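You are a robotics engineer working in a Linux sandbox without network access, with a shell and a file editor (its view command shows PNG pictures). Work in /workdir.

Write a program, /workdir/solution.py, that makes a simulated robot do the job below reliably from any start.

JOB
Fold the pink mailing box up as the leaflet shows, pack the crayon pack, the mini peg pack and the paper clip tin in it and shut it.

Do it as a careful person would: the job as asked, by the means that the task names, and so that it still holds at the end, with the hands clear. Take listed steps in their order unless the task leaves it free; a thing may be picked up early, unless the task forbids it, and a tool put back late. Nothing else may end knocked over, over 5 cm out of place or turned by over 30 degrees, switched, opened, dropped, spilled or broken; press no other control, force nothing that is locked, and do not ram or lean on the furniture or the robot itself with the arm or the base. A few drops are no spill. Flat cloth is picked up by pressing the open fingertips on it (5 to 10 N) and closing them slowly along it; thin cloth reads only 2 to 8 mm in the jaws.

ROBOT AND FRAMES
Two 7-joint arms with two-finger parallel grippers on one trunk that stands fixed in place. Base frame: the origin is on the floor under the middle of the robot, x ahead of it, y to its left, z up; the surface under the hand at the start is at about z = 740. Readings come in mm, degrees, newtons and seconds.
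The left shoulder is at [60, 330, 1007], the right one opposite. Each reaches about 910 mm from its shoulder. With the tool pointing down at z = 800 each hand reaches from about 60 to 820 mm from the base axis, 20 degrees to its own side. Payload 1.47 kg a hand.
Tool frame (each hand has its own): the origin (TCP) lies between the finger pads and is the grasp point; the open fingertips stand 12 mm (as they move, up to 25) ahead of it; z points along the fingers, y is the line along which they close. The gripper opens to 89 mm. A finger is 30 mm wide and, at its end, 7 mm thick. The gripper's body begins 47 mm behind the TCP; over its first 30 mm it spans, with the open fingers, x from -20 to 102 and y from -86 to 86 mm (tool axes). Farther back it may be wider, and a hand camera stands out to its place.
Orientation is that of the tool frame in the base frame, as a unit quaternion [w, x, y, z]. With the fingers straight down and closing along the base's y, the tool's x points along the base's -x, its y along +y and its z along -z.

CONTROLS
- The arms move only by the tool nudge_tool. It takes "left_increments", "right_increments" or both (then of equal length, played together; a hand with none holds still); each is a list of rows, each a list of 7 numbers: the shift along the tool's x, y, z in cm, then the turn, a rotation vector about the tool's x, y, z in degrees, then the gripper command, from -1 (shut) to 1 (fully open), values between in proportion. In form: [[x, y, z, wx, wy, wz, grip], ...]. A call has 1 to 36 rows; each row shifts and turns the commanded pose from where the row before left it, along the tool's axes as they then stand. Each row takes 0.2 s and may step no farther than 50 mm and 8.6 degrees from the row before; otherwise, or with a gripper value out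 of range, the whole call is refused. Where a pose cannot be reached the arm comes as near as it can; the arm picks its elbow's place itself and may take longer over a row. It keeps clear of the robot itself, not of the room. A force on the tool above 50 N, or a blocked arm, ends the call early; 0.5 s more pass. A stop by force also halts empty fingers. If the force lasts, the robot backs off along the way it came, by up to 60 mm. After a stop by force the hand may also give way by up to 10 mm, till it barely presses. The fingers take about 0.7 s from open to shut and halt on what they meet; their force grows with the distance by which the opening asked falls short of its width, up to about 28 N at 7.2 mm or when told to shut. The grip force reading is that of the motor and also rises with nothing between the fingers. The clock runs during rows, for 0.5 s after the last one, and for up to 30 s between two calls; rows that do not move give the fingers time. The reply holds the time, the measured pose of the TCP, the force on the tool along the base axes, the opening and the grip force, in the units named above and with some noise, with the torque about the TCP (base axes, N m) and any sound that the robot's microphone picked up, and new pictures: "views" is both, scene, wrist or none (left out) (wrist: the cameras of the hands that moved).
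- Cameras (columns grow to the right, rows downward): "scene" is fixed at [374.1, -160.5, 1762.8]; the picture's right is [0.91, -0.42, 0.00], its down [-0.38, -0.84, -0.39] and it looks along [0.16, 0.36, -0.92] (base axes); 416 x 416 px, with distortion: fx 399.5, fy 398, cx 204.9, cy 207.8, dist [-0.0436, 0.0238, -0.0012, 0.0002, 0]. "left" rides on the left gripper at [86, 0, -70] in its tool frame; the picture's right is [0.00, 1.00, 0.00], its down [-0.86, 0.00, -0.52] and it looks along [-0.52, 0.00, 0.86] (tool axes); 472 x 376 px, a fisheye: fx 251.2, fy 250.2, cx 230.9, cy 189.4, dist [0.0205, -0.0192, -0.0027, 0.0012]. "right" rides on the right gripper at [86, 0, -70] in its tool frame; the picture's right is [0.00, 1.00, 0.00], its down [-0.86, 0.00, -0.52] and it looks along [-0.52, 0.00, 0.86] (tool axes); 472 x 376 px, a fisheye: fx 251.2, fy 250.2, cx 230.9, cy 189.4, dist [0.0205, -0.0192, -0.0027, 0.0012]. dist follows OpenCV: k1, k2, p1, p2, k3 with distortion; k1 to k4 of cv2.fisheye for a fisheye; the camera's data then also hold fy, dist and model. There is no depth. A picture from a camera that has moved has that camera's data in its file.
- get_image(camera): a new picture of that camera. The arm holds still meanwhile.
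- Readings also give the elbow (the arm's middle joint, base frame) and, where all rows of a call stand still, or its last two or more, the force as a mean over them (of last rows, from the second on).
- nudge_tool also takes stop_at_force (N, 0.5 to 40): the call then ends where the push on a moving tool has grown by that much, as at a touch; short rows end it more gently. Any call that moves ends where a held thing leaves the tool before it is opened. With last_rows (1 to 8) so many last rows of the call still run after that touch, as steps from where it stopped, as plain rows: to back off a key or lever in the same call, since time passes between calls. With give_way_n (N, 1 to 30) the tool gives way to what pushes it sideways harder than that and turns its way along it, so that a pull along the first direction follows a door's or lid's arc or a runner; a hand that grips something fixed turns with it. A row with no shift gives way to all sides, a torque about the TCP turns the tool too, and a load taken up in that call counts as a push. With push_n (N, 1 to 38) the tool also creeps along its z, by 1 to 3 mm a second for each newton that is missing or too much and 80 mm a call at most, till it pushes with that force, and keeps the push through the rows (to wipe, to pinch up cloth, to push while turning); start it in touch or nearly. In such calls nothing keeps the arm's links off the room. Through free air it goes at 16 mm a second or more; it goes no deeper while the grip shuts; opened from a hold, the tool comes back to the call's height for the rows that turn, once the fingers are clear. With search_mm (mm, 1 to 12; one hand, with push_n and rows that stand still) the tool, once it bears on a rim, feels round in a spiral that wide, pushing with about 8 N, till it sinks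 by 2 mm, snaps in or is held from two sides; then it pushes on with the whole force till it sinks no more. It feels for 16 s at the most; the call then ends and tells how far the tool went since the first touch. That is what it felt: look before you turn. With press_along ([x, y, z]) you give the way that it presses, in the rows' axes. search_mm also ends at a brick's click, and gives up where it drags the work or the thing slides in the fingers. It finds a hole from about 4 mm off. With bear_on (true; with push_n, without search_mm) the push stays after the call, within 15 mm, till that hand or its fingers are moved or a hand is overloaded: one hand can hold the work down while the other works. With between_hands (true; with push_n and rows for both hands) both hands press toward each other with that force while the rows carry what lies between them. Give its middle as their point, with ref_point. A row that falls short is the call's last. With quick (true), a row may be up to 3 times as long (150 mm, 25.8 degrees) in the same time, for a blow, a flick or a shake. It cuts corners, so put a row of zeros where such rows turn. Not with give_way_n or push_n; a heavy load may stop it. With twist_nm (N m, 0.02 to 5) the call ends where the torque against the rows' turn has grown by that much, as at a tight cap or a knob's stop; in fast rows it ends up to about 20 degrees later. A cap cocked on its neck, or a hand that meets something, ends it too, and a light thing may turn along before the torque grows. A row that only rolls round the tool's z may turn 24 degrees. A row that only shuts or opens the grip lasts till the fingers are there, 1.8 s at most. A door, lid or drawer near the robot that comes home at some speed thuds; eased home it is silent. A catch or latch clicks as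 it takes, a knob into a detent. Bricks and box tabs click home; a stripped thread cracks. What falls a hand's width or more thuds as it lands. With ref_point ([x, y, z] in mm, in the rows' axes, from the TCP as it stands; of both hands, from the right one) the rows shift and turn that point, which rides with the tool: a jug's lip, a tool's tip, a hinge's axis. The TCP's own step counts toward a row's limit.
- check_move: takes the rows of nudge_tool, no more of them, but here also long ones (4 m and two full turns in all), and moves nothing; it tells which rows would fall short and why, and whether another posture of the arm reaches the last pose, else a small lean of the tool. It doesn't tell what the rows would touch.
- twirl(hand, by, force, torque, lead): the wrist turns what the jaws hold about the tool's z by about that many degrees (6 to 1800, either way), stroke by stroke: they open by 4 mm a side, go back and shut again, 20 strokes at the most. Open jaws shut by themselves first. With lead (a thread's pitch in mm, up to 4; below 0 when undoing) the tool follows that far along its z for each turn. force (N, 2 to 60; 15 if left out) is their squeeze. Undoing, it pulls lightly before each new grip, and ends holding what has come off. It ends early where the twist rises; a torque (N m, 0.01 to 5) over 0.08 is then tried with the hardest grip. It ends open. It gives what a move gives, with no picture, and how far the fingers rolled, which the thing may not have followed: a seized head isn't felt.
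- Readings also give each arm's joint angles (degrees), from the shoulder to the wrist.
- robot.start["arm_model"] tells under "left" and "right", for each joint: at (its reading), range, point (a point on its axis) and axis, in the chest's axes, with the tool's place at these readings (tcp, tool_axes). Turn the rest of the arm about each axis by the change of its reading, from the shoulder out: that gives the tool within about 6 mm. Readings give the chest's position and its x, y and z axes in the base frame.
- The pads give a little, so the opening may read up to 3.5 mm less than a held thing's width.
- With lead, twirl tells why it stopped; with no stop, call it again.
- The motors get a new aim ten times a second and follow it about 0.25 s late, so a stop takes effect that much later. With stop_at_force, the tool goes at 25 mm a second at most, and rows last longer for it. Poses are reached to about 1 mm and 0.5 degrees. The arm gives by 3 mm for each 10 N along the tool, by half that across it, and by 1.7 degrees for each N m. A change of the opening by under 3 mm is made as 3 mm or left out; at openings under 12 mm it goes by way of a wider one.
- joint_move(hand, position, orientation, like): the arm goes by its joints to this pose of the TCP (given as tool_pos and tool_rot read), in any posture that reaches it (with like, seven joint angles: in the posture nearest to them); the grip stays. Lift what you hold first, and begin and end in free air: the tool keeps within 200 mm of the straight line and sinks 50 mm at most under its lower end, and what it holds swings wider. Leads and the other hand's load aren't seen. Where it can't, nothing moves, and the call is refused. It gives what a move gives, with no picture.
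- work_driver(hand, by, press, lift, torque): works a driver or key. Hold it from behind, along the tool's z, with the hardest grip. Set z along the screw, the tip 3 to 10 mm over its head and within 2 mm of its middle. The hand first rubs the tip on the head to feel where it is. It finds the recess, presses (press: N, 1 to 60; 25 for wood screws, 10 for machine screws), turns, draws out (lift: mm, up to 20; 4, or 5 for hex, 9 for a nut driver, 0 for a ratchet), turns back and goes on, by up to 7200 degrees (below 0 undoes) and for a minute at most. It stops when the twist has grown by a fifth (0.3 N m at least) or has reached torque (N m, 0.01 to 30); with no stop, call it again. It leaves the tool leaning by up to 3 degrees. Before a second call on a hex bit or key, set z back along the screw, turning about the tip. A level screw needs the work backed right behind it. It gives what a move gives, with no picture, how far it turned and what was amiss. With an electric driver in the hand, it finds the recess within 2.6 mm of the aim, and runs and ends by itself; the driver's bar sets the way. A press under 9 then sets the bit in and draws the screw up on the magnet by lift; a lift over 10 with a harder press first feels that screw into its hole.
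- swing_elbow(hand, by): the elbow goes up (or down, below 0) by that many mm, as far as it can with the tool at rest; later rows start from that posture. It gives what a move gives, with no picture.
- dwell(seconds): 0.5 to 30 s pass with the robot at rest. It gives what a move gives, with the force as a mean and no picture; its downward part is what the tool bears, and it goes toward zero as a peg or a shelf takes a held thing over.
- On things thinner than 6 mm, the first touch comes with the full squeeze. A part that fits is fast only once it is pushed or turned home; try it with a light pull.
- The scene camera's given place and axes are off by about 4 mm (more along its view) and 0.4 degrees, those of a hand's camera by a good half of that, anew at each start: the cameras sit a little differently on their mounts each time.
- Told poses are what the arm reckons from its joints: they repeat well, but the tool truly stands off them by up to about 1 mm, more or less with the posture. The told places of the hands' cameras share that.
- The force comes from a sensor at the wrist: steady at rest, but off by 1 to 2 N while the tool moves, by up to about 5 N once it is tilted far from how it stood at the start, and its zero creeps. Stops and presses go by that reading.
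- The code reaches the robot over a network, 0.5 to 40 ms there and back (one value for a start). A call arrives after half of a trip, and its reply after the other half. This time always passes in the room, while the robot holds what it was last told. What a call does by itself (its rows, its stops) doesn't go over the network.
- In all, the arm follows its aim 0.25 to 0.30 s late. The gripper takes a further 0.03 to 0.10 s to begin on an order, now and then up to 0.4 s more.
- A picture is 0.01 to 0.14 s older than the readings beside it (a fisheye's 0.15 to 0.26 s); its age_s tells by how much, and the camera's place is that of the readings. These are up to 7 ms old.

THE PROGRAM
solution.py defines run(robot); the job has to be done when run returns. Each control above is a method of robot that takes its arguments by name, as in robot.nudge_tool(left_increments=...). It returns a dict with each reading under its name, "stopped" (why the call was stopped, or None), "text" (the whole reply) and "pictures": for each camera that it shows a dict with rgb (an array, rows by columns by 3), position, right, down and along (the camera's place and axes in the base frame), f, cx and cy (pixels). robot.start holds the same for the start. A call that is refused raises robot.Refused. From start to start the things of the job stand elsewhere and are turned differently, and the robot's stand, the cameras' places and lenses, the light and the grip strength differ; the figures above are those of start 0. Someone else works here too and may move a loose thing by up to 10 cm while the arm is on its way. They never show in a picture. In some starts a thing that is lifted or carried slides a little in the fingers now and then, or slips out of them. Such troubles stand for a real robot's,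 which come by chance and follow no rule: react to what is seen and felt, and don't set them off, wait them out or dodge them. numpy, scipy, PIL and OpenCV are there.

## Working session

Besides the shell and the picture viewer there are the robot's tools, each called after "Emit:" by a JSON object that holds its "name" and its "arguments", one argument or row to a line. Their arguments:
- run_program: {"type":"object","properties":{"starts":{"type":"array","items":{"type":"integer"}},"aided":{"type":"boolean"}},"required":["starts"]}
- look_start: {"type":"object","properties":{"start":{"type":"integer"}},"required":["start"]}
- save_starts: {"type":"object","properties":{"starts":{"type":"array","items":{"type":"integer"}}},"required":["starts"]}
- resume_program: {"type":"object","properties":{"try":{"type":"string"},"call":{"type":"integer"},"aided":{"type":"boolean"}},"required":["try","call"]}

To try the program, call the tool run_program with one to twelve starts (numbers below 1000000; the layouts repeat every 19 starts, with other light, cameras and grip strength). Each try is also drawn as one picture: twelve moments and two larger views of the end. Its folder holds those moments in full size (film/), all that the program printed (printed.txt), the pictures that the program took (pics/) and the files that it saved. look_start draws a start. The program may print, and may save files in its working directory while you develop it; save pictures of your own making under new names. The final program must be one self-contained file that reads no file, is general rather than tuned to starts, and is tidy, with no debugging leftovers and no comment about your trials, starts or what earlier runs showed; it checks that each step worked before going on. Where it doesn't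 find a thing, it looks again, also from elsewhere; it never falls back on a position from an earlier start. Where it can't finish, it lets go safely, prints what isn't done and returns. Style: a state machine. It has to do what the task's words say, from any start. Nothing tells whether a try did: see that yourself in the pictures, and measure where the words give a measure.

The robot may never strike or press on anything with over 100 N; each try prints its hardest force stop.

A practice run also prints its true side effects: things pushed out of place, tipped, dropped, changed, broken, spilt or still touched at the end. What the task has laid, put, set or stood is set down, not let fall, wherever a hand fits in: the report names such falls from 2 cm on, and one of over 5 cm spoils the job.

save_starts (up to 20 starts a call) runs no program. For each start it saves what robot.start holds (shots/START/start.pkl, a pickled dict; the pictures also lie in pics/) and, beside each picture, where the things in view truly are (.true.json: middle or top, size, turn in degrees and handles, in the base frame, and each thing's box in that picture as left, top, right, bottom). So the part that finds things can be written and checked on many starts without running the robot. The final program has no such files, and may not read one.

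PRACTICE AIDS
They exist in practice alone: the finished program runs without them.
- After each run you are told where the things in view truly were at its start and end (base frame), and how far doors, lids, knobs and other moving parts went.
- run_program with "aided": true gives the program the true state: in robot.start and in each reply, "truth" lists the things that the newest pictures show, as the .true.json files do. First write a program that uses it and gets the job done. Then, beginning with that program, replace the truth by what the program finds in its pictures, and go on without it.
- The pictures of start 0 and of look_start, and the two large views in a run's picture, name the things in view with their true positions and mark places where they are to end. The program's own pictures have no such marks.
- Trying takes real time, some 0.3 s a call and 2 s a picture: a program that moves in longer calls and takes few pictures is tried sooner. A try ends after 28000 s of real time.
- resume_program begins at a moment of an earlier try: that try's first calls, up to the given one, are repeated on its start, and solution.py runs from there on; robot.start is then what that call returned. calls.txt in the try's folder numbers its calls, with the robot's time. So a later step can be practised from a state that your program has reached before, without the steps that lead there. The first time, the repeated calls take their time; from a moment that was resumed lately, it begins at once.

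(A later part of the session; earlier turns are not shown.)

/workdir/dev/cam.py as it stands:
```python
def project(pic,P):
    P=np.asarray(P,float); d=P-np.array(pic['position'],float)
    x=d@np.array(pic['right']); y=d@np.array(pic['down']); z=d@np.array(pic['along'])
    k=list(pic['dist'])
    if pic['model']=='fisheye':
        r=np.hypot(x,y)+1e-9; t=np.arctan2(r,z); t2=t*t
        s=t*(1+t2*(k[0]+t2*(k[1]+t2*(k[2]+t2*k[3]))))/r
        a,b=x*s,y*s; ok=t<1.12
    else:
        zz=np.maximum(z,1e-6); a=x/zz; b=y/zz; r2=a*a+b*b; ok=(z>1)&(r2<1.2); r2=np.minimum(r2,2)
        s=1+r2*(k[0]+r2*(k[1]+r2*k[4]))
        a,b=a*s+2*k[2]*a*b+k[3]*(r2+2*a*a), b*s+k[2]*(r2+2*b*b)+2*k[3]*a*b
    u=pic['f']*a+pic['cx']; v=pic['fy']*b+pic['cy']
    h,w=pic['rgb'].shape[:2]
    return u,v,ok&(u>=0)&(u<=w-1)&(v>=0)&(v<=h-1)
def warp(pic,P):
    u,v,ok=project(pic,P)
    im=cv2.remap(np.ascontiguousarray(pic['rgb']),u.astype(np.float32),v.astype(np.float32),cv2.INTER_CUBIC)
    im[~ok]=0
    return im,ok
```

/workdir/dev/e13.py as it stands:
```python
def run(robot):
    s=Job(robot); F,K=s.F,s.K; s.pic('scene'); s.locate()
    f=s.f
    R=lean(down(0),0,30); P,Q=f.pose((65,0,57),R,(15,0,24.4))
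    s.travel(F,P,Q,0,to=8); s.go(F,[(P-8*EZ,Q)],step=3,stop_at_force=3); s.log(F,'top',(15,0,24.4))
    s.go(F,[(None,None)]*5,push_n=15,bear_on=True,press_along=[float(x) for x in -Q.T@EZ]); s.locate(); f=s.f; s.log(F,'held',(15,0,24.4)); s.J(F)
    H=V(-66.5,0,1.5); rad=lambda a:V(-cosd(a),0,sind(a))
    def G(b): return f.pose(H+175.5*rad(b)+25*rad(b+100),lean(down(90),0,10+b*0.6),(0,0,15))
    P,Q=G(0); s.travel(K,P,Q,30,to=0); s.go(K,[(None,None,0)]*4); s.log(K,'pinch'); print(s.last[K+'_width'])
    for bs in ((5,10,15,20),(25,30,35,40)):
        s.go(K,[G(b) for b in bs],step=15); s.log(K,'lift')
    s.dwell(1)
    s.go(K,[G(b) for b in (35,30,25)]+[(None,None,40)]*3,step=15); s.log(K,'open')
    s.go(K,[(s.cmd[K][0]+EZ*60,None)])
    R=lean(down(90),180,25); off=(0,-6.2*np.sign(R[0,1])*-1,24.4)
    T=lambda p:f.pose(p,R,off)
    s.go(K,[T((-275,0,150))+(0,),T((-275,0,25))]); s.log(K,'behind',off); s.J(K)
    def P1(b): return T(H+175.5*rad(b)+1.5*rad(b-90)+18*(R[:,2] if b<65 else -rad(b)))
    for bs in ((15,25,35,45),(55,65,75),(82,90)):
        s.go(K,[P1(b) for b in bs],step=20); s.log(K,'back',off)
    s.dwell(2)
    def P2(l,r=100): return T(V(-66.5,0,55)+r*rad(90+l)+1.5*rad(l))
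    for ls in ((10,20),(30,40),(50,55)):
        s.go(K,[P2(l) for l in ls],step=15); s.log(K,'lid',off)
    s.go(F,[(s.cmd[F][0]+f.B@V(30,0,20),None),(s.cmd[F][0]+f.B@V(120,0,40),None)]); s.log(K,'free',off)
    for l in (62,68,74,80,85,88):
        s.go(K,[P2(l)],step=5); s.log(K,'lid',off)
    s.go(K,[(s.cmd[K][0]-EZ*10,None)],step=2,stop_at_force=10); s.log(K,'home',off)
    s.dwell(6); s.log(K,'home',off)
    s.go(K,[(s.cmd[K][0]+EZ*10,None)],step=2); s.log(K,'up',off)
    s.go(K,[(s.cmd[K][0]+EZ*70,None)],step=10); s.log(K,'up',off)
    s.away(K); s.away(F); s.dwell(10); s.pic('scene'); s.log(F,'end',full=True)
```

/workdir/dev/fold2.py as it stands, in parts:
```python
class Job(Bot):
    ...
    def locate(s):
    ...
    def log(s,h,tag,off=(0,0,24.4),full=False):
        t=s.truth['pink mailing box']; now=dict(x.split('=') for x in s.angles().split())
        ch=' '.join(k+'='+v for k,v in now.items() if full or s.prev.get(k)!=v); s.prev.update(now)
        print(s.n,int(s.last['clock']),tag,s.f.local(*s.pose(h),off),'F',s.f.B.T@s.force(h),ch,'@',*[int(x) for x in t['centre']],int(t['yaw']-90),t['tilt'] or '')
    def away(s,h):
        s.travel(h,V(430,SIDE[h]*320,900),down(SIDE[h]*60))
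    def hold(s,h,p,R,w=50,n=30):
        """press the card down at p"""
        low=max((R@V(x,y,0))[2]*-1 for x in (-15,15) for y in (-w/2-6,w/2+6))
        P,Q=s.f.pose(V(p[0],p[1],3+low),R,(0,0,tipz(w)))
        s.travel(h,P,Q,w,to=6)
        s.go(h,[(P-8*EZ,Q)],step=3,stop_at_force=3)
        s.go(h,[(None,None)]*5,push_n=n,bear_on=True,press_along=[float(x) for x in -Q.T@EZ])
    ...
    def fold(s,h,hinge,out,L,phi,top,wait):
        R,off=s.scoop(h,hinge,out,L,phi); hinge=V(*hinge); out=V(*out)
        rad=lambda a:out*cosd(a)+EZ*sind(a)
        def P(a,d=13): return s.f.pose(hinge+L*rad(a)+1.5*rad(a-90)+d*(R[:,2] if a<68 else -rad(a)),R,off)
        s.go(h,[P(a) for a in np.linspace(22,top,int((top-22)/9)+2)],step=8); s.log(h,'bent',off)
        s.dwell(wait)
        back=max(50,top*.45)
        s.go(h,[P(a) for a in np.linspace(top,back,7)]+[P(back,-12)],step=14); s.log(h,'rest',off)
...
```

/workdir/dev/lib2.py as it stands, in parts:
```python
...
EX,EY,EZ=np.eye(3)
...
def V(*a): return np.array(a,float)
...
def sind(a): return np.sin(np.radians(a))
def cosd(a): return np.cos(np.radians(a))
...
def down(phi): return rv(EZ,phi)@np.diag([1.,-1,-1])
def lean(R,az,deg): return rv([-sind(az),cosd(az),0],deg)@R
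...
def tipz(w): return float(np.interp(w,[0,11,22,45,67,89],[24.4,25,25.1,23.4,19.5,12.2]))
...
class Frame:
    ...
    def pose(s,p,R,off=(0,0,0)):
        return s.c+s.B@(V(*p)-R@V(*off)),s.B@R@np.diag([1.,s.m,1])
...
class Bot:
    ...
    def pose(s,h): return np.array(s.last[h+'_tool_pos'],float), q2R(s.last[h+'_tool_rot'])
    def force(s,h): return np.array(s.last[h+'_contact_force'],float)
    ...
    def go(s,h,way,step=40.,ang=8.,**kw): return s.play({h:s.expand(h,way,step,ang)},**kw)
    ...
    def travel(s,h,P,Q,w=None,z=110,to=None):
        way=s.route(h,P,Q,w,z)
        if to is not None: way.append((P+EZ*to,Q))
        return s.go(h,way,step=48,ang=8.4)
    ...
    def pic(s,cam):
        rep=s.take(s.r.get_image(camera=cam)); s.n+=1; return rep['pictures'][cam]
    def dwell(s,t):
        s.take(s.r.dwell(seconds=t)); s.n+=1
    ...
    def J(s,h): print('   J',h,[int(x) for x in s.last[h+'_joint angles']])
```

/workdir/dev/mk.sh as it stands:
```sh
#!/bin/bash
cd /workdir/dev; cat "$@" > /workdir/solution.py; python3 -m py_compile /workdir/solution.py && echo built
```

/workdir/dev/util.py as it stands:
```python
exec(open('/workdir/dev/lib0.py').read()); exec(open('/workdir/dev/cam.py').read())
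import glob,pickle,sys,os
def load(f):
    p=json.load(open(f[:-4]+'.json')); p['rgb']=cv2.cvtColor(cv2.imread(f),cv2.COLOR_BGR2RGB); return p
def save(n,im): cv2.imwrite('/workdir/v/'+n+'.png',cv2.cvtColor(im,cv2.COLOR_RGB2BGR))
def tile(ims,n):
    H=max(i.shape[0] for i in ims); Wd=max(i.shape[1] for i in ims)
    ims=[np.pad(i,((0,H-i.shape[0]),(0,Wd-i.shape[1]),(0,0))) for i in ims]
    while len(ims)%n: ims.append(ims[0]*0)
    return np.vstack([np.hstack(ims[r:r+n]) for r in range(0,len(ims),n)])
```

Emit:
{"name": "resume_program", "arguments": {
  "try": "030_start11",
  "call": 131,
  "aided": true
}}

```text
start 11: the program ran to its end; ended at 414 s after 34 calls; force stops 0; side effects: none; picture: runs/031_start11/film.png
truly, at the start (base frame, mm): pink mailing box middle [465.0, -10.0, 741.0], turned 88.0 degrees; crayon pack middle [601.0, -243.0, 748.0], turned 169.0 degrees; pink mailing box inside top [463.0, -10.0, 743.0], turned 88.0 degrees; mini peg pack middle [699.0, 345.0, 748.0], turned 152.0 degrees; paper clip tin middle [719.0, -213.0, 748.0], turned 115.0 degrees; pink mailing box right side middle [469.0, 103.0, 741.0], turned to -0.0 degrees (shut 90.0, open 0.0); pink mailing box right back ear middle [377.0, 106.0, 741.0], turned to 0.0 degrees (shut 90.0, open 0.0); pink mailing box left side middle [461.0, -123.0, 741.0], turned to -0.0 degrees (shut 90.0, open 0.0); pink mailing box right front ear middle [561.0, 100.0, 741.0], turned to -0.0 degrees (shut 90.0, open 0.0); pink mailing box left back ear middle [368.0, -119.0, 741.0], turned to 0.0 degrees (shut 90.0, open 0.0); pink mailing box back wall middle [372.0, -6.0, 741.0], turned to -0.0 degrees (shut 90.0, open 0.0); pink mailing box right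 lid wing middle [284.0, 98.0, 741.0], turned to 0.0 degrees (shut 90.0, open 0.0); pink mailing box left front ear middle [553.0, -126.0, 741.0], turned to -0.0 degrees (shut 90.0, open 0.0); pink mailing box front wall middle [558.0, -13.0, 741.0], turned to -0.0 degrees (shut 90.0, open 0.0); pink mailing box left lid wing middle [277.0, -105.0, 741.0], turned to 0.0 degrees (shut 90.0, open 0.0); pink mailing box wall top middle [588.0, -14.0, 741.0], turned to -0.0 degrees (shut 90.0, open 0.0)
truly, at the end (base frame, mm): pink mailing box middle [477.0, -40.0, 741.0], turned 1.0 degrees; crayon pack middle [601.0, -243.0, 748.0], turned 169.0 degrees; pink mailing box inside top [477.0, -39.0, 743.0], turned 1.0 degrees; mini peg pack middle [699.0, 345.0, 748.0], turned 152.0 degrees; paper clip tin middle [719.0, -213.0, 748.0], turned 115.0 degrees; pink mailing box lid flap middle [474.0, 191.0, 789.0], turned to 100.0 degrees (shut 90.0, open 0.0); pink mailing box left lid wing middle [391.0, 137.0, 775.0], turned to 85.3 degrees (shut 90.0, open 0.0); pink mailing box lid middle [475.0, 139.0, 756.0], turned to 11.7 degrees (shut 90.0, open 0.0); pink mailing box wall top middle [477.0, -104.0, 795.0], turned to 79.7 degrees (shut 90.0, open 0.0); pink mailing box right lid wing middle [555.0, 139.0, 775.0], turned to 94.9 degrees (shut 90.0, open 0.0); pink mailing box front wall middle [477.0, -107.0, 768.0], turned to 89.6 degrees (shut 90.0, open 0.0); pink mailing box inner wall middle [477.0, -100.0, 770.0], turned to 99.4 degrees (shut 90.0, open 0.0); pink mailing box right front ear middle [535.0, -103.0, 769.0], turned to 89.6 degrees (shut 90.0, open 0.0); pink mailing box left side middle [390.0, -41.0, 768.0], turned to 88.8 degrees (shut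 90.0, open 0.0); pink mailing box back wall middle [476.0, 53.0, 742.0], turned to 0.8 degrees (shut 90.0, open 0.0); pink mailing box left back ear middle [418.0, 24.0, 769.0], turned to 87.1 degrees (shut 90.0, open 0.0)
truly, parts that move: pink mailing box right side turns from 90 (shut) to 0 (open) degrees: -0 at the start, -0 to 88.8 on the way, 88.8 at the end; pink mailing box right back ear turns from 90 (shut) to 0 (open) degrees: 0 at the start, 0 to 87.1 on the way, 86.9 at the end; pink mailing box left side turns from 90 (shut) to 0 (open) degrees: -0 at the start, -0 to 88.8 on the way, 88.8 at the end; pink mailing box right front ear turns from 90 (shut) to 0 (open) degrees: -0 at the start, -0 to 90.8 on the way, 89.6 at the end; pink mailing box left back ear turns from 90 (shut) to 0 (open) degrees: 0 at the start, 0 to 87.2 on the way, 87.1 at the end; pink mailing box back wall turns from 90 (shut) to 0 (open) degrees: -0 at the start, -0.2 to 0.8 on the way, 0.8 at the end; pink mailing box right lid wing turns from 90 (shut) to 0 (open) degrees: 0 at the start, 0 to 161.5 on the way, 94.9 at the end; pink mailing box left front ear turns from 90 (shut) to 0 (open) degrees: -0 at the start, -0 to -0 on the way, -0 at the end
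3 347 top [64.4 -0.6 56.5] F [ 0.2 -0.   0.9] FW=90 IW=99 LBE=87 LLW=85 LS=89 LF=100 RBE=87 RFE=90 RS=89 WT=80 @ 474 -37 742 -89 
4 349 held [64.  -0.6 55.9] F [ 1.4 -3.1 14.7]  @ 474 -37 741 -89 
   J right [120, -52, -102, 134, -43, 31, 135]
6 353 pinch [-240.1   -0.2   17.2] F [-1.3  0.   0.8] RLW=95 @ 475 -37 741 -89 
2.9
7 355 lift [-225.8   -0.3   74.4] F [-4.6 -1.1  0.9] L=11 LF=90 @ 475 -37 742 -89 
8 358 lift [-188.6   -0.4  122.4] F [-2.8 -0.6  1.2] L=33 LF=75 RFE=91 @ 475 -37 742 -89 
10 362 open [-215.1   -0.5   87.7] F [-0.3 -0.5  0.5] L=11 LF=87 @ 475 -37 741 -89 
12 366 behind [-275.6    0.1   25.4] F [0.8 0.4 0. ]  @ 475 -37 741 -89 
   J left [8, 11, -7, 138, 45, 38, -36]
13 368 back [-184.2    0.1  108.3] F [0.8 0.3 0. ] LF=100 @ 477 -41 741 -89 
14 370 back [-108.8   -0.3  153. ] F [ 0.9  0.3 -0.1]  @ 477 -41 741 -89 
15 371 back [-68.3  -0.5 158.5] F [ 0.7  0.4 -0.1]  @ 477 -41 741 -89 
17 375 lid [-33.7  -0.7 149.3] F [0.7 0.4 0. ]  @ 477 -41 741 -89 
18 376 lid [ -3.6  -0.2 132.6] F [ 0.7  0.2 -0.1]  @ 477 -41 741 -89 
19 378 lid [ 14.2  -0.6 113.3] F [0.7 0.3 0.1]  @ 477 -40 741 -89 
20 379 free [ 14.   -0.2 113.2] F [0.9 0.2 0. ] L=12 RFE=90 @ 477 -40 741 -89 
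21 380 lid [ 20.7   0.1 103.1] F [0.8 0.3 0.1]  @ 477 -40 741 -89 
22 381 lid [25.2  0.  93.4] F [ 0.9  0.4 -0.1]  @ 477 -40 741 -89 
23 383 lid [29.3 -0.1 83.9] F [0.7 0.5 0. ]  @ 477 -40 741 -89 
24 384 lid [31.  -0.3 73.4] F [0.7 0.4 0. ]  @ 477 -40 741 -89 
25 385 lid [32.9 -0.3 65.1] F [0.8 0.3 0. ]  @ 477 -40 741 -89 
26 386 lid [32.7 -0.3 59.8] F [ 0.7  0.5 -0.1]  @ 477 -40 741 -89 
27 387 home [33.2  0.8 49.9] F [ 0.9  0.5 -0.1]  @ 477 -40 741 -89 
28 394 home [33.2  0.9 50.1] F [0.7 0.2 0. ]  @ 477 -40 741 -89 
29 395 up [33.1  0.  60.1] F [ 0.7  0.3 -0.1]  @ 477 -40 741 -89 
30 398 up [ 32.7   0.  130.5] F [ 0.8  0.3 -0.1]  @ 477 -40 741 -89 
34 413 end [282.7 -46.9 136. ] F [ 0.1 -0.   0.5] FW=90 IW=99 LBE=87 LLW=85 LS=89 L=12 LF=100 RFE=90 RLW=95 WT=80 @ 477 -40 741 -89
```

```bash
cd /workdir/dev; python3 - <<'E'
s=open('e13.py').read()
s=s.replace("def G(b): return f.pose(H+175.5*rad(b)+25*rad(b+100),lean(down(90),0,10+b*0.6),(0,0,15))","def G(b): return f.pose(H+176*rad(b),lean(down(90),0,10+b*0.75),(0,0,40))")
s=s.replace("((5,10,15,20),(25,30,35,40))","((5,10,15,20),(25,30,35,40,45,50))")
s=s.replace("for b in (35,30,25)]","for b in (45,40,35,30,25)]")
s=s.replace("s.go(K,[(s.cmd[K][0]+EZ*60,None)])","s.go(K,[(s.cmd[K][0]-s.cmd[K][1][:,2]*50,None)])")
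s=s.replace("T((-275,0,150))+(0,),T((-275,0,25))","T((-275,0,160))+(0,),T((-275,0,25))")
s=s.replace("s.away(K); s.away(F); s.dwell(10)","s.away(K); s.away(F); s.dwell(10)")
open('e13.py','w').write(s)
E
./mk.sh lib2.py clear.py fold2.py e13.py
```

```text
built
```

Emit:
{"name": "resume_program", "arguments": {
  "try": "030_start11",
  "call": 131,
  "aided": true
}}

```text
start 11: the program ran to its end; ended at 415 s after 34 calls; force stops 0; side effects: none; picture: runs/032_start11/film.png
truly, at the start (base frame, mm): pink mailing box middle [465.0, -10.0, 741.0], turned 88.0 degrees; crayon pack middle [601.0, -243.0, 748.0], turned 169.0 degrees; pink mailing box inside top [463.0, -10.0, 743.0], turned 88.0 degrees; mini peg pack middle [699.0, 345.0, 748.0], turned 152.0 degrees; paper clip tin middle [719.0, -213.0, 748.0], turned 115.0 degrees; pink mailing box right side middle [469.0, 103.0, 741.0], turned to -0.0 degrees (shut 90.0, open 0.0); pink mailing box right back ear middle [377.0, 106.0, 741.0], turned to 0.0 degrees (shut 90.0, open 0.0); pink mailing box left side middle [461.0, -123.0, 741.0], turned to -0.0 degrees (shut 90.0, open 0.0); pink mailing box right front ear middle [561.0, 100.0, 741.0], turned to -0.0 degrees (shut 90.0, open 0.0); pink mailing box left back ear middle [368.0, -119.0, 741.0], turned to 0.0 degrees (shut 90.0, open 0.0); pink mailing box back wall middle [372.0, -6.0, 741.0], turned to -0.0 degrees (shut 90.0, open 0.0); pink mailing box right lid wing middle [284.0, 98.0, 741.0], turned to 0.0 degrees (shut 90.0, open 0.0); pink mailing box left front ear middle [553.0, -126.0, 741.0], turned to -0.0 degrees (shut 90.0, open 0.0); pink mailing box front wall middle [558.0, -13.0, 741.0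], turned to -0.0 degrees (shut 90.0, open 0.0); pink mailing box left lid wing middle [277.0, -105.0, 741.0], turned to 0.0 degrees (shut 90.0, open 0.0); pink mailing box wall top middle [588.0, -14.0, 741.0], turned to -0.0 degrees (shut 90.0, open 0.0)
truly, at the end (base frame, mm): pink mailing box middle [477.0, -54.0, 741.0], turned 1.0 degrees; crayon pack middle [601.0, -243.0, 748.0], turned 169.0 degrees; pink mailing box inside top [477.0, -52.0, 743.0], turned 1.0 degrees; mini peg pack middle [699.0, 345.0, 748.0], turned 152.0 degrees; paper clip tin middle [719.0, -213.0, 748.0], turned 115.0 degrees; pink mailing box wall top middle [478.0, -118.0, 795.0], turned to 80.0 degrees (shut 90.0, open 0.0); pink mailing box lid flap middle [477.0, -88.0, 850.0], turned to 99.6 degrees (shut 90.0, open 0.0); pink mailing box front wall middle [478.0, -121.0, 768.0], turned to 89.6 degrees (shut 90.0, open 0.0); pink mailing box inner wall middle [478.0, -114.0, 770.0], turned to 99.1 degrees (shut 90.0, open 0.0); pink mailing box right front ear middle [535.0, -117.0, 768.0], turned to 89.6 degrees (shut 90.0, open 0.0); pink mailing box left lid wing middle [394.0, -44.0, 818.0], turned to 87.7 degrees (shut 90.0, open 0.0); pink mailing box left side middle [390.0, -55.0, 768.0], turned to 89.6 degrees (shut 90.0, open 0.0); pink mailing box lid middle [477.0, -29.0, 832.0], turned to 59.9 degrees (shut 90.0, open 0.0); pink mailing box right lid wing middle [557.0, -43.0, 818.0], turned to 94.8 degrees (shut 90.0, open 0.0); pink mailing box right side middle [564.0, -53.0, 768.0], turned to 89.6 degrees (shut 90.0, open 0.0); pink mailing box back wall middle [476.0, 16.0, 768.0], turned to 82.3 degrees (shut 90.0, open 0.0)
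truly, parts that move: pink mailing box right side turns from 90 (shut) to 0 (open) degrees: -0 at the start, -0 to 89.6 on the way, 89.6 at the end; pink mailing box right back ear turns from 90 (shut) to 0 (open) degrees: 0 at the start, 0 to 90 on the way, 90 at the end; pink mailing box left side turns from 90 (shut) to 0 (open) degrees: -0 at the start, -0 to 89.6 on the way, 89.6 at the end; pink mailing box right front ear turns from 90 (shut) to 0 (open) degrees: -0 at the start, -0 to 90.8 on the way, 89.6 at the end; pink mailing box left back ear turns from 90 (shut) to 0 (open) degrees: 0 at the start, 0 to 90 on the way, 89.1 at the end; pink mailing box back wall turns from 90 (shut) to 0 (open) degrees: -0 at the start, -0.1 to 90.5 on the way, 82.3 at the end; pink mailing box right lid wing turns from 90 (shut) to 0 (open) degrees: 0 at the start, 0 to 94.9 on the way, 94.8 at the end; pink mailing box left front ear turns from 90 (shut) to 0 (open) degrees: -0 at the start, -0 to -0 on the way, -0 at the end
3 347 top [64.4 -0.6 56.5] F [ 0.2 -0.   0.9] FW=90 IW=99 LBE=87 LLW=85 LS=89 LF=100 RBE=87 RFE=90 RS=89 WT=80 @ 474 -37 742 -89 
4 349 held [64.  -0.6 55.9] F [ 1.4 -3.1 14.7]  @ 474 -37 741 -89 
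   J right [120, -52, -102, 134, -43, 31, 135]
6 354 pinch [-240.2    0.2   18.3] F [1.3 0.3 0.2] RLW=95 @ 475 -37 741 -89 
3.2
7 356 lift [-226.9   -0.1   76.3] F [-1.7 -0.2  0. ] L=8 LF=94 RFE=91 @ 475 -36 744 -89 2
8 359 lift [-169.4    0.1  147.6] F [-1.9  0.   0.9] L=13 LF=84 RFE=90 @ 475 -36 743 -89 1
10 364 open [-219.1    0.2   90.1] F [-0.2 -0.6  0.5] LF=93 @ 475 -36 741 -89 
12 368 behind [-276.2    0.6   25.6] F [0.8 0.2 0. ]  @ 475 -36 742 -89 
   J left [8, 11, -6, 138, 45, 38, -35]
13 370 back [-188.1    1.8  111.9] F [-5.6 -0.   5.1] L=15 LF=110 RFE=91 @ 477 -43 741 -89 
14 372 back [-109.4    0.4  154.1] F [-0.6  1.   1.4] L=38 LF=101 @ 477 -43 741 -89 
15 373 back [-69.   -0.1 159.5] F [-0.1  0.7  0.2] L=40 @ 477 -43 741 -89 
17 377 lid [-34.1  -0.5 149.9] F [0.2 0.4 1. ] BW=67 L=48 LF=100 @ 477 -43 741 -89 
18 378 lid [ -4.   -0.8 132.4] F [0.  0.5 0.5] BW=83 L=46 @ 477 -43 741 -89 
19 379 lid [ 13.    0.4 115.7] F [-0.5  0.6  1.4] BW=90 LLW=86 L=50 LF=108 @ 477 -43 741 -89 
20 381 free [ 13.8   0.2 114.6] F [0.2 0.4 0.7] LBE=90 L=49 LF=100 RBE=90 @ 477 -49 741 -90 
21 382 lid [ 22.2  -0.3 101.4] F [0.1 0.3 1. ] LLW=87 L=57 @ 477 -52 741 -90 
22 383 lid [25.5  0.1 94.5] F [ 0.2 -0.1  1.3] L=62 @ 477 -53 741 -90 
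23 384 lid [28.6  0.3 84.9] F [0.1 1.1 1.5] L=70 @ 477 -53 741 -90 
24 386 lid [31.3  0.5 74.9] F [1.1 0.2 1.8] LLW=88 L=78 @ 477 -53 741 -90 
25 387 lid [32.4  0.7 66. ] F [1.5 0.1 1.9] L=85 RFE=90 @ 477 -53 741 -90 
26 388 lid [32.7  0.7 60.9] F [ 1.8 -0.   2. ] L=89 @ 477 -53 741 -90 
27 389 home [32.9  0.5 54.9] F [-1.  -2.5  9.5] LS=90 L=93 @ 477 -53 741 -90 
28 396 home [33.   0.8 54.8] F [-0.6 -2.1  9.1]  @ 477 -53 741 -90 
29 398 up [33.6 -0.1 60. ] F [0.5 0.5 0.5] L=90 @ 477 -53 741 -90 
30 400 up [ 33.8  -0.6 130.1] F [ 0.7  0.2 -0.2] BW=82 LBE=89 L=60 @ 477 -54 741 -89 
34 415 end [282.2 -46.9 135.7] F [ 0.1 -0.1  0.5] BW=82 FW=90 IW=99 LLW=88 LS=90 L=60 LF=100 RFE=90 RLW=95 RS=90 WT=80 @ 477 -54 741 -89
```

```bash
cd /workdir/dev; ls ../runs/032_start11/pics ../runs/032_start11/film; ls ../v | head -80; python3 - <<'E'
exec(open('util.py').read())
im=cv2.cvtColor(cv2.imread('/workdir/runs/032_start11/film.png'),cv2.COLOR_BGR2RGB)
f=sorted(glob.glob('/workdir/runs/032_start11/pics/*scene.png'))[-1]; p=load(f)
u,v,_=project(p,[477,-54,780]); u=int(u);v=int(v)
save('a',cv2.resize(p['rgb'][v-70:v+70,u-70:u+70],None,fx=5,fy=5,interpolation=cv2.INTER_CUBIC))
E
```

```text
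../runs/032_start11/film:
00_344s.png
01_344s.png
02_344s.png
03_344s.png
04_364s.png
05_364s.png
06_384s.png
07_384s.png
08_405s.png
09_415s.png
10_415s.png
11_415s.png

../runs/032_start11/pics:
171_scene.json
171_scene.png
172_scene.json
172_scene.png
208_scene.json
208_scene.png
a.png
all_a.png
all_b.png
b.png
s0_left.png
s0_right.png
s0_scene.png
```

View /workdir/v/a.png

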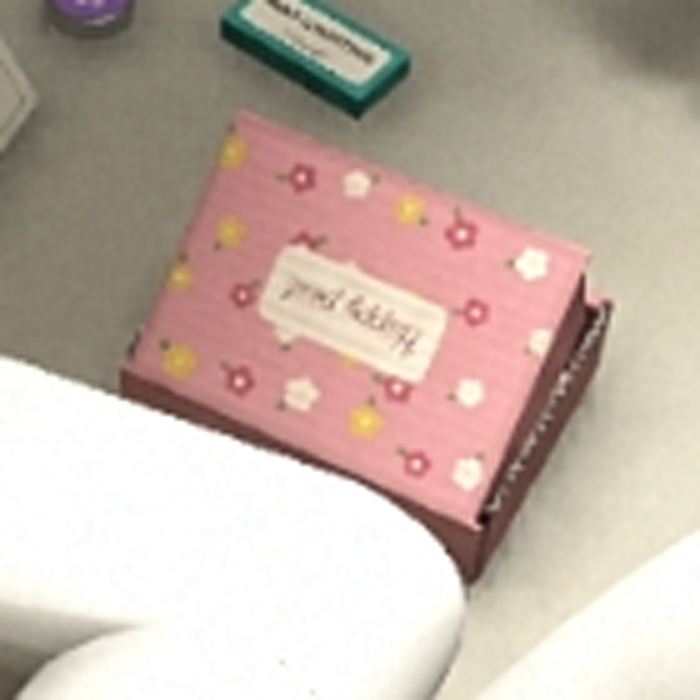

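```bash
cd /workdir/dev; python3 - <<'E'
exec(open('util.py').read())
res=[]
for k in range(19):
    T={}
    for c in ('scene','left','right'):
        for t in json.load(open(f'/workdir/shots/{k}/pics/000_{c}.true.json'))['things']: T[t['name']]=t
    b=T['pink mailing box']; th=np.radians(b['yaw']-90); c0=np.array(b['centre'][:2])
    A,Bv=np.meshgrid(np.arange(-300,-50,.4),np.arange(-145,145,.4))
    P=np.stack([c0[0]+A*np.cos(th)-Bv*np.sin(th),c0[1]+A*np.sin(th)+Bv*np.cos(th),743+0*A],-1)
    for c in ('left','right'):
        p=load(f'/workdir/shots/{k}/pics/000_{c}.png'); im,ok=warp(p,P)
        pink=(im[...,0].astype(int)-im[...,1]>25).mean()
        res.append((pink,k,c,im))
res.sort(key=lambda r:-r[0]); print([(round(r[0],2),r[1],r[2]) for r in res[:6]])
ims=[]
for r in res[:2]:
    im=r[3].copy()
    for a in range(-280,-50,20):
        x=int((a+300)/.4); cv2.line(im,(x,0),(x,12),(0,0,255),1); cv2.putText(im,str(a),(x-14,24),0,.35,(0,0,255),1)
    for b in range(-140,141,20):
        y=int((b+145)/.4); cv2.line(im,(0,y),(12,y),(0,0,255),1); cv2.putText(im,str(b),(14,y+4),0,.35,(0,0,255),1)
    ims.append(im)
save('a',tile(ims,2))
E
```

```text
[(np.float64(0.78), 18, 'right'), (np.float64(0.76), 17, 'right'), (np.float64(0.75), 2, 'left'), (np.float64(0.75), 17, 'left'), (np.float64(0.75), 18, 'left'), (np.float64(0.75), 14, 'right')]
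```

View /workdir/v/a.png

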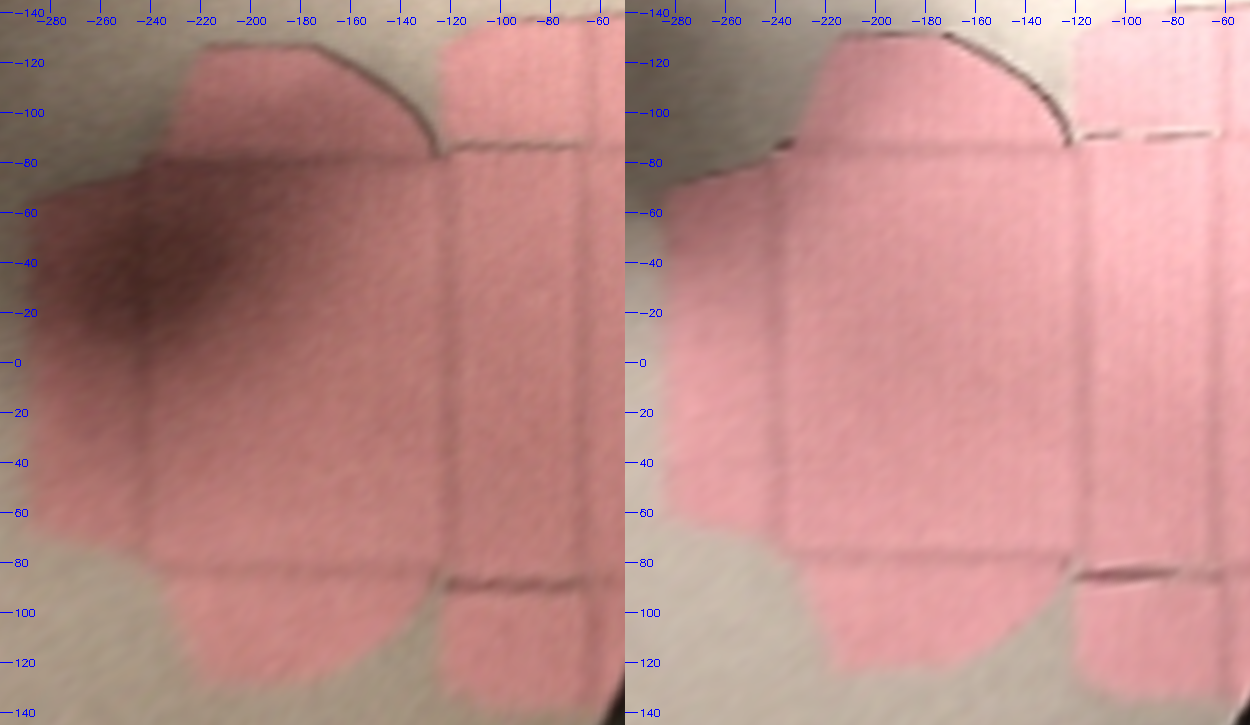

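```bash
cd /workdir/dev; cat > lid.py <<'E'
rad=lambda a:V(-cosd(a),0,sind(a))
def hold_top(s):
    F=s.F; R=lean(down(0),0,30); P,Q=s.f.pose((65,0,57),R,(15,0,24.4))
    s.travel(F,P,Q,0,to=8); s.go(F,[(P-8*EZ,Q)],step=3,stop_at_force=3)
    s.go(F,[(None,None)]*4,push_n=18,bear_on=True,press_along=[float(x) for x in -Q.T@EZ]); s.locate(); s.log(F,'held',(15,0,24.4))
def back(s):
    K=s.K; f=s.f; H=V(-66.5,0,1.5)
    def G(b): return f.pose(H+175.5*rad(b),lean(down(90),0,np.interp(b,[0,88],[-30,42])),(0,0,47))
    P,Q=G(0); s.travel(K,P-Q[:,2]*35,Q,26,to=0); s.go(K,[(P,Q)]+[(None,None,0)]*4); s.log(K,'pinch'); print(s.last[K+'_width'])
    for bs in ((5,10,20,30),(40,50,60),(70,80,88)):
        s.go(K,[G(b) for b in bs],step=20); s.log(K,'lift')
    s.dwell(2)
    s.go(K,[G(b) for b in (80,70,60,50)]+[(None,None,40)]*3,step=20); s.log(K,'open')
    s.go(K,[(s.cmd[K][0]-s.cmd[K][1][:,2]*50,None)]); s.log(K,'open')
def shut1(s):
    K=s.K; F=s.F; f=s.f; H=V(-66.5,0,1.5); sg=np.sign(down(90)[0,1])
    def T(p,w,lam=40): return f.pose(p,lean(down(90),180,lam),(0,sg*(w/2+6.2),tipz(w)))+(w,)
    s.go(K,[T((-240,0,230),0),T((-240,0,120),0),T((-215,0,75),0)]); s.J(K)
    def P1(b): return T(H+175.5*rad(b)+1.5*rad(b-90)+20*(lean(down(90),180,40)[:,2] if b<50 else -rad(b)),0)
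    for bs in ((35,45,55,65),(75,85,90)):
        s.go(K,[P1(b) for b in bs],step=20); s.log(K,'back')
    def P2(l,r,w): return T(V(-66.5,0,55)+r*rad(90+l)+1.5*rad(l),w)
    for way in (((8,95,0),(16,85,0)),((22,75,20),(28,70,45),(34,66,70)),((40,66,70),)):
        s.go(K,[P2(*x) for x in way],step=10); s.log(K,'lid')
    s.go(F,[(s.cmd[F][0]+EZ*8,None),(s.cmd[F][0]+f.B@V(30,0,15),None),f.pose((135,0,110),down(0),(-15,0,24.4))+(40,)]); s.log(K,'free')
def shut2(s,al=26):
    K=s.K; F=s.F; f=s.f; sg=np.sign(down(90)[0,1]); R=lean(down(90),180,40); w=70
    def KP(al):
        a=-70+w*cosd(40); z=55+1.5/cosd(al)+(a+66.5)*np.tan(np.radians(al))
        z=max(z,z+6.2*(cosd(40)*np.tan(np.radians(al))-sind(40)))
        return f.pose((a,0,z),R,(0,sg*w/2,tipz(w)))
    s.go(K,[KP(a) for a in (45,38,32,al)],step=6); s.log(K,'lid')
    C=V(-66.5,0,55)+122*V(cosd(al),0,sind(al))
    def FP(d):
        t=C+45*V(cosd(d),0,-sind(d))+1.5*V(sind(d),0,cosd(d))
        return f.pose((t[0],0,max(58.5,t[2]-9)),down(0),(-15,0,tipz(40)))+(40,)
    P,Q,_=FP(10); s.go(F,[(P+f.B@V(12,0,0),Q),(P,Q)],step=20)
    dmax=np.degrees(np.arccos((56.5-1.5-C[0])/45))
    for ds in ((18,26,34,42),(50,58),(66,dmax)):
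        s.go(F,[FP(d) for d in ds],step=5); s.log(F,'tuck',(-15,0,23.6))
    for a in (22,18,14):
        s.go(K,[KP(a)],step=3); s.log(K,'down'); print(s.force(F))
    s.go(F,[(s.cmd[F][0]+f.B@V(40,0,3),None)],step=10); s.log(K,'Fout')
    for a in (8,3):
        s.go(K,[KP(a)],step=3); s.log(K,'down')
    s.go(K,[(s.cmd[K][0]-EZ*12,None)],step=2,stop_at_force=15); s.log(K,'home')
    s.dwell(6); s.log(K,'home')
    s.go(K,[(s.cmd[K][0]+EZ*12-f.B@EX*2,None)],step=2); s.log(K,'up')
    s.go(K,[(s.cmd[K][0]+EZ*70-f.B@EX*20,None)],step=10); s.log(K,'up')
    s.away(K); s.away(F); s.log(F,'away'); s.dwell(20); s.pic('scene'); s.log(F,'end',full=True)
E
cat > e14.py <<'E'
def run(robot):
    s=Job(robot); F,K=s.F,s.K
    s.hold(F,(-145,0),lean(down(0),0,18),w=0); s.locate()
    s.fold(K,(-203,81.4,1.5),(0,1,0),44.6,180,148,6)
    s.fold(K,(-203,-81.4,1.5),(0,-1,0),44.6,180,152,6)
    s.fold(K,(-242,0,1.5),(-1,0,0),45,90,92,0.5)
    s.go(F,[(s.cmd[F][0]+EZ*70,None)])
    hold_top(s); back(s); shut1(s); shut2(s)
E
./mk.sh lib2.py clear.py fold2.py lid.py e14.py
```

```text
built
```

Emit:
{"name": "resume_program", "arguments": {
  "try": "030_start11",
  "call": 95,
  "aided": true
}}

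```text
start 11: the program ran to its end; ended at 417 s after 71 calls; force stops 0; side effects: none; picture: runs/033_start11/film.png
truly, at the start (base frame, mm): pink mailing box middle [465.0, -10.0, 741.0], turned 88.0 degrees; crayon pack middle [601.0, -243.0, 748.0], turned 169.0 degrees; pink mailing box inside top [463.0, -10.0, 743.0], turned 88.0 degrees; mini peg pack middle [699.0, 345.0, 748.0], turned 152.0 degrees; paper clip tin middle [719.0, -213.0, 748.0], turned 115.0 degrees; pink mailing box right side middle [469.0, 103.0, 741.0], turned to -0.0 degrees (shut 90.0, open 0.0); pink mailing box right back ear middle [377.0, 106.0, 741.0], turned to 0.0 degrees (shut 90.0, open 0.0); pink mailing box left side middle [461.0, -123.0, 741.0], turned to -0.0 degrees (shut 90.0, open 0.0); pink mailing box right front ear middle [561.0, 100.0, 741.0], turned to -0.0 degrees (shut 90.0, open 0.0); pink mailing box left back ear middle [368.0, -119.0, 741.0], turned to 0.0 degrees (shut 90.0, open 0.0); pink mailing box back wall middle [372.0, -6.0, 741.0], turned to -0.0 degrees (shut 90.0, open 0.0); pink mailing box right lid wing middle [284.0, 98.0, 741.0], turned to 0.0 degrees (shut 90.0, open 0.0); pink mailing box left front ear middle [553.0, -126.0, 741.0], turned to -0.0 degrees (shut 90.0, open 0.0); pink mailing box front wall middle [558.0, -13.0, 741.0], turned to -0.0 degrees (shut 90.0, open 0.0); pink mailing box left lid wing middle [277.0, -105.0, 741.0], turned to 0.0 degrees (shut 90.0, open 0.0); pink mailing box wall top middle [588.0, -14.0, 741.0], turned to -0.0 degrees (shut 90.0, open 0.0)
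truly, at the end (base frame, mm): pink mailing box middle [477.0, -148.0, 741.0], turned 2.0 degrees; crayon pack middle [601.0, -243.0, 748.0], turned 170.0 degrees; pink mailing box inside top [477.0, -147.0, 743.0], turned 2.0 degrees; mini peg pack middle [699.0, 345.0, 748.0], turned 152.0 degrees; paper clip tin middle [719.0, -213.0, 748.0], turned 115.0 degrees; pink mailing box wall top middle [480.0, -212.0, 795.0], turned to 79.3 degrees (shut 90.0, open 0.0); pink mailing box front wall middle [480.0, -215.0, 768.0], turned to 89.6 degrees (shut 90.0, open 0.0); pink mailing box inner wall middle [480.0, -208.0, 770.0], turned to 99.8 degrees (shut 90.0, open 0.0); pink mailing box right front ear middle [537.0, -210.0, 769.0], turned to 89.6 degrees (shut 90.0, open 0.0); pink mailing box left side middle [390.0, -152.0, 768.0], turned to 88.7 degrees (shut 90.0, open 0.0); pink mailing box right side middle [564.0, -145.0, 768.0], turned to 88.7 degrees (shut 90.0, open 0.0); pink mailing box left back ear middle [417.0, -86.0, 769.0], turned to 87.1 degrees (shut 90.0, open 0.0); pink mailing box right back ear middle [533.0, -82.0, 769.0], turned to 87.0 degrees (shut 90.0, open 0.0); pink mailing box left lid wing middle [390.0, -33.0, 845.0], turned to 86.4 degrees (shut 90.0, open 0.0); pink mailing box back wall middle [474.0, -63.0, 760.0], turned to 44.8 degrees (shut 90.0, open 0.0); pink mailing box lid flap middle [472.0, 8.0, 907.0], turned to 49.5 degrees (shut 90.0, open 0.0)
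truly, parts that move: pink mailing box right side turns from 90 (shut) to 0 (open) degrees: -0 at the start, -0 to 88.8 on the way, 88.7 at the end; pink mailing box right back ear turns from 90 (shut) to 0 (open) degrees: 0 at the start, 0 to 90.1 on the way, 87 at the end; pink mailing box left side turns from 90 (shut) to 0 (open) degrees: -0 at the start, -0 to 88.8 on the way, 88.7 at the end; pink mailing box right front ear turns from 90 (shut) to 0 (open) degrees: -0 at the start, -0 to 90.8 on the way, 89.6 at the end; pink mailing box left back ear turns from 90 (shut) to 0 (open) degrees: 0 at the start, 0 to 90.1 on the way, 87.1 at the end; pink mailing box back wall turns from 90 (shut) to 0 (open) degrees: -0 at the start, -0.2 to 90.5 on the way, 44.8 at the end; pink mailing box right lid wing turns from 90 (shut) to 0 (open) degrees: 0 at the start, 0 to 147.1 on the way, 86.1 at the end; pink mailing box left front ear turns from 90 (shut) to 0 (open) degrees: -0 at the start, -0 to -0 on the way, -0 at the end
 
33 330 rest [-275.8   -0.4   45.5] F [0.5 0.3 0.1] LF=50 @ 475 -37 742 -89 
   OFF right 20.4 0.4 
37 336 held [66.4 -0.7 55.2] F [ 2.9 -4.  17.8] FW=90 RFE=91 @ 475 -37 741 -89 
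39 339 pinch [-253.3    0.2   19.8] F [-1.4 -0.7  0. ] LF=60 @ 475 -37 741 -89 
3.2
40 341 lift [-220.9   -0.   110.2] F [-2.7 -1.5  0.6] L=14 LF=51 @ 476 -37 742 -89 
41 343 lift [-146.9    0.1  173.8] F [-2.3 -1.9  2.2] L=12 LF=45 @ 476 -36 741 -89 
42 345 lift [-56.6  -0.  192.7] F [-1.1 -2.1  2.1] BW=82 L=10 LF=40 @ 476 -36 741 -89 
44 350 open [-174.3    0.4  157.6] F [-0.4 -0.6  0.5] LF=50 @ 476 -36 741 -89 
45 351 open [-164.3   -0.1  206.4] F [-0.1 -0.3  0.4]  @ 476 -36 741 -89 
   J left [17, 9, -15, 136, 59, 51, -42]
47 356 back [-137.6    0.3  136.7] F [ 0.6  0.3 -0.2] BW=65 L=4 @ 476 -36 741 -89 
48 358 back [-71.9   0.6 152.1] F [ 0.4  0.7 -0.2] BW=86 L=7 @ 476 -36 741 -89 
49 359 lid [-48.9   0.6 132.8] F [-0.2  1.2  1. ] BW=90 L=16 @ 476 -36 741 -89 
50 361 lid [-58.3   0.6  79.3] F [0.1 0.6 2.1] LBE=90 L=34 RBE=90 @ 476 -36 741 -89 
51 362 lid [-52.8   0.6  75.2] F [-0.5  1.5  1.2] L=40 @ 476 -36 741 -89 
52 364 free [-52.2   0.6  74.7] F [ 0.9  0.7 -0.1] BW=56 IW=100 LBE=87 L=18 RBE=87 RFE=90 WT=79 @ 478 -131 741 -89 
53 366 lid [-38.8   0.9  53. ] F [0.9 0.7 0.2] BW=53 @ 478 -147 741 -89 
55 370 tuck [77.9  0.2 71.1] F [0.1 0.2 0.7]  @ 478 -147 741 -88 
56 371 tuck [68.4  0.4 62.8] F [0.4 0.1 0.7]  @ 478 -148 741 -88 
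57 372 tuck [56.2 -0.2 58.8] F [ 0.2 -0.1  0.6]  @ 478 -148 741 -88 
58 373 down [-39.    0.6  48.8] F [1.  0.6 0.1]  @ 478 -148 741 -88 
[ 0.1 -0.1  0.5]
59 375 down [-38.3   0.9  44.3] F [ 0.9  0.5 -0.2]  @ 478 -148 742 -88 
[ 0.  -0.3  0.6]
60 375 down [-40.2  -0.1  42.3] F [ 1.1  0.7 -0.1] BW=52 @ 478 -148 741 -88 
[ 0.1 -0.2  0.6]
61 377 Fout [-40.1  -0.1  42.3] F [0.9 0.7 0. ]  @ 478 -148 741 -88 
62 378 down [-40.1  -0.1  36.6] F [ 1.   0.7 -0.2]  @ 478 -148 741 -88 
63 379 down [-39.3   0.5  31.9] F [0.9 0.6 0. ] L=17 @ 478 -148 741 -88 
64 381 home [-40.    0.2  21.2] F [1.6 0.7 1.5] BW=50 @ 478 -148 741 -88 
65 387 home [-40.5   0.1  20.8] F [1.3 1.4 1.3]  @ 478 -148 741 -88 
66 389 up [-41.6  -0.2  32.7] F [ 1.   0.5 -0.1] BW=51 @ 478 -148 741 -88 
67 391 up [-62.3  -0.8 102. ] F [ 1.1  0.5 -0.2] BW=50 @ 477 -148 741 -88 
69 396 away [282.5 -48.7 136.2] F [-0.1 -0.2  0.4] BW=45 @ 477 -148 741 -88 
71 416 end [282.5 -48.7 136. ] F [ 0.1 -0.   0.6] BW=45 FW=90 IW=100 LBE=87 LLW=86 LS=89 LF=50 RBE=87 RFE=90 RS=89 WT=79 @ 477 -148 741 -88
```

```bash
cd /workdir; head -45 runs/033_start11/printed.txt
```

```text
5 260 table [-202.8  133.3    1. ] F [-0.1 -0.1  0. ] IW=99 LBE=87 LS=89 RBE=87 RS=89 WT=80 @ 472 -40 742 -89 
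6 262 push [-203.5  126.     0.9] F [0.1 6.  0.4]  @ 472 -39 742 -89 
9 267 scoop [-205.1  104.4   37.6] F [-2.1  7.4  6. ] RLW=56 @ 474 -39 742 -88 
10 269 rel [-200.6  127.6    2. ] F [-0.1 -0.3  2. ] RLW=21 @ 474 -39 742 -88 
11 273 bent [-202.4   56.4   20.7] F [0.9 2.1 2.3] RLW=144 @ 474 -38 742 -88 
13 282 rest [-202.8  105.2   51.5] F [-0.2  0.  -0.7] RLW=86 @ 474 -38 742 -88 
15 286 table [-201.2 -133.6    0.9] F [ 0.2 -0.1  0.3]  @ 474 -38 742 -88 
16 288 push [-201.1 -126.1    0.4] F [ 1.3 -6.2  5.5]  @ 474 -38 742 -88 
19 294 scoop [-204.4 -105.7   33.4] F [ -4.8 -10.6   7. ] LLW=48 @ 475 -37 742 -89 
20 296 rel [-200.  -128.7    6.8] F [ 0.6 -0.   1. ] LLW=19 @ 475 -37 742 -89 
21 300 bent [-202.1  -53.6   18.6] F [ 1.  -1.9  4. ] LLW=147 @ 475 -37 742 -89 
23 308 rest [-203.4 -103.2   53.6] F [ 0.3 -0.4  1. ] LLW=86 @ 475 -37 742 -89 
25 314 table [-293.4    0.4    0.7] F [ 0.2 -0.2  0.5]  @ 475 -37 742 -89 
26 316 push [-289.1    1.3    0.5] F [-6.5 -0.5  2.6]  @ 475 -37 742 -89 
29 321 scoop [-269.9    0.9   36.6] F [-8.1 -2.7  6. ] LF=54 @ 475 -37 742 -89 
30 323 rel [-291.2    0.1    5.2] F [0.6 0.1 0. ] LF=23 @ 475 -37 742 -89 
31 326 bent [-242.4   -0.5   33.8] F [-2.7  0.1 -0.9] LF=96 @ 475 -37 741 -89 
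33 330 rest [-275.8   -0.4   45.5] F [0.5 0.3 0.1] LF=50 @ 475 -37 742 -89 
   OFF right 20.4 0.4 
37 336 held [66.4 -0.7 55.2] F [ 2.9 -4.  17.8] FW=90 RFE=91 @ 475 -37 741 -89 
39 339 pinch [-253.3    0.2   19.8] F [-1.4 -0.7  0. ] LF=60 @ 475 -37 741 -89 
3.2
40 341 lift [-220.9   -0.   110.2] F [-2.7 -1.5  0.6] L=14 LF=51 @ 476 -37 742 -89 
41 343 lift [-146.9    0.1  173.8] F [-2.3 -1.9  2.2] L=12 LF=45 @ 476 -36 741 -89 
42 345 lift [-56.6  -0.  192.7] F [-1.1 -2.1  2.1] BW=82 L=10 LF=40 @ 476 -36 741 -89 
44 350 open [-174.3    0.4  157.6] F [-0.4 -0.6  0.5] LF=50 @ 476 -36 741 -89 
45 351 open [-164.3   -0.1  206.4] F [-0.1 -0.3  0.4]  @ 476 -36 741 -89 
   J left [17, 9, -15, 136, 59, 51, -42]
47 356 back [-137.6    0.3  136.7] F [ 0.6  0.3 -0.2] BW=65 L=4 @ 476 -36 741 -89 
48 358 back [-71.9   0.6 152.1] F [ 0.4  0.7 -0.2] BW=86 L=7 @ 476 -36 741 -89 
49 359 lid [-48.9   0.6 132.8] F [-0.2  1.2  1. ] BW=90 L=16 @ 476 -36 741 -89 
50 361 lid [-58.3   0.6  79.3] F [0.1 0.6 2.1] LBE=90 L=34 RBE=90 @ 476 -36 741 -89 
51 362 lid [-52.8   0.6  75.2] F [-0.5  1.5  1.2] L=40 @ 476 -36 741 -89 
52 364 free [-52.2   0.6  74.7] F [ 0.9  0.7 -0.1] BW=56 IW=100 LBE=87 L=18 RBE=87 RFE=90 WT=79 @ 478 -131 741 -89 
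53 366 lid [-38.8   0.9  53. ] F [0.9 0.7 0.2] BW=53 @ 478 -147 741 -89 
55 370 tuck [77.9  0.2 71.1] F [0.1 0.2 0.7]  @ 478 -147 741 -88 
56 371 tuck [68.4  0.4 62.8] F [0.4 0.1 0.7]  @ 478 -148 741 -88 
57 372 tuck [56.2 -0.2 58.8] F [ 0.2 -0.1  0.6]  @ 478 -148 741 -88 
58 373 down [-39.    0.6  48.8] F [1.  0.6 0.1]  @ 478 -148 741 -88 
[ 0.1 -0.1  0.5]
59 375 down [-38.3   0.9  44.3] F [ 0.9  0.5 -0.2]  @ 478 -148 742 -88 
[ 0.  -0.3  0.6]
60 375 down [-40.2  -0.1  42.3] F [ 1.1  0.7 -0.1] BW=52 @ 478 -148 741 -88 
[ 0.1 -0.2  0.6]
61 377 Fout [-40.1  -0.1  42.3] F [0.9 0.7 0. ]  @ 478 -148 741 -88 
```

```bash
cd /workdir/dev; python3 - <<'E'
s=open('lid.py').read()
s=s.replace("R=lean(down(0),0,30); P,Q=s.f.pose((65,0,57),R,(15,0,24.4))","R=lean(down(90),0,55); P,Q=s.f.pose((63.5,0,57),R,(0,6.2*np.sign(R[0,1]),24.4))")
s=s.replace("s.log(F,'held',(15,0,24.4))","s.log(F,'held'); s.J(F)")
s=s.replace("((40,66,70),)):","((40,66,70),(46,64,70)),((52,62,70),(58,60,70))):")
s=s.replace("s.go(F,[(s.cmd[F][0]+EZ*8,None),(s.cmd[F][0]+f.B@V(30,0,15),None),f.pose((135,0,110),down(0),(-15,0,24.4))+(40,)]); s.log(K,'free')",
"s.go(F,[(s.cmd[F][0]+EZ*6,None)]*2+[(s.cmd[F][0]+f.B@V(70,0,15),None),f.pose((140,0,100),down(0),(-15,0,24.4))+(40,)]); s.log(K,'free'); s.J(F)")
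s=s.replace("for a in (45,38,32,al)]","for a in (30,al)]")
open('lid.py','w').write(s)
E
cat > e15.py <<'E'
def run(robot):
    s=Job(robot); F,K=s.F,s.K; s.w[K]=30
    s.go(F,[(s.cmd[F][0]+EZ*70,None)]); s.pic('scene'); s.locate()
    hold_top(s); back(s); shut1(s); shut2(s)
E
./mk.sh lib2.py clear.py fold2.py lid.py e15.py
```

```text
built
```

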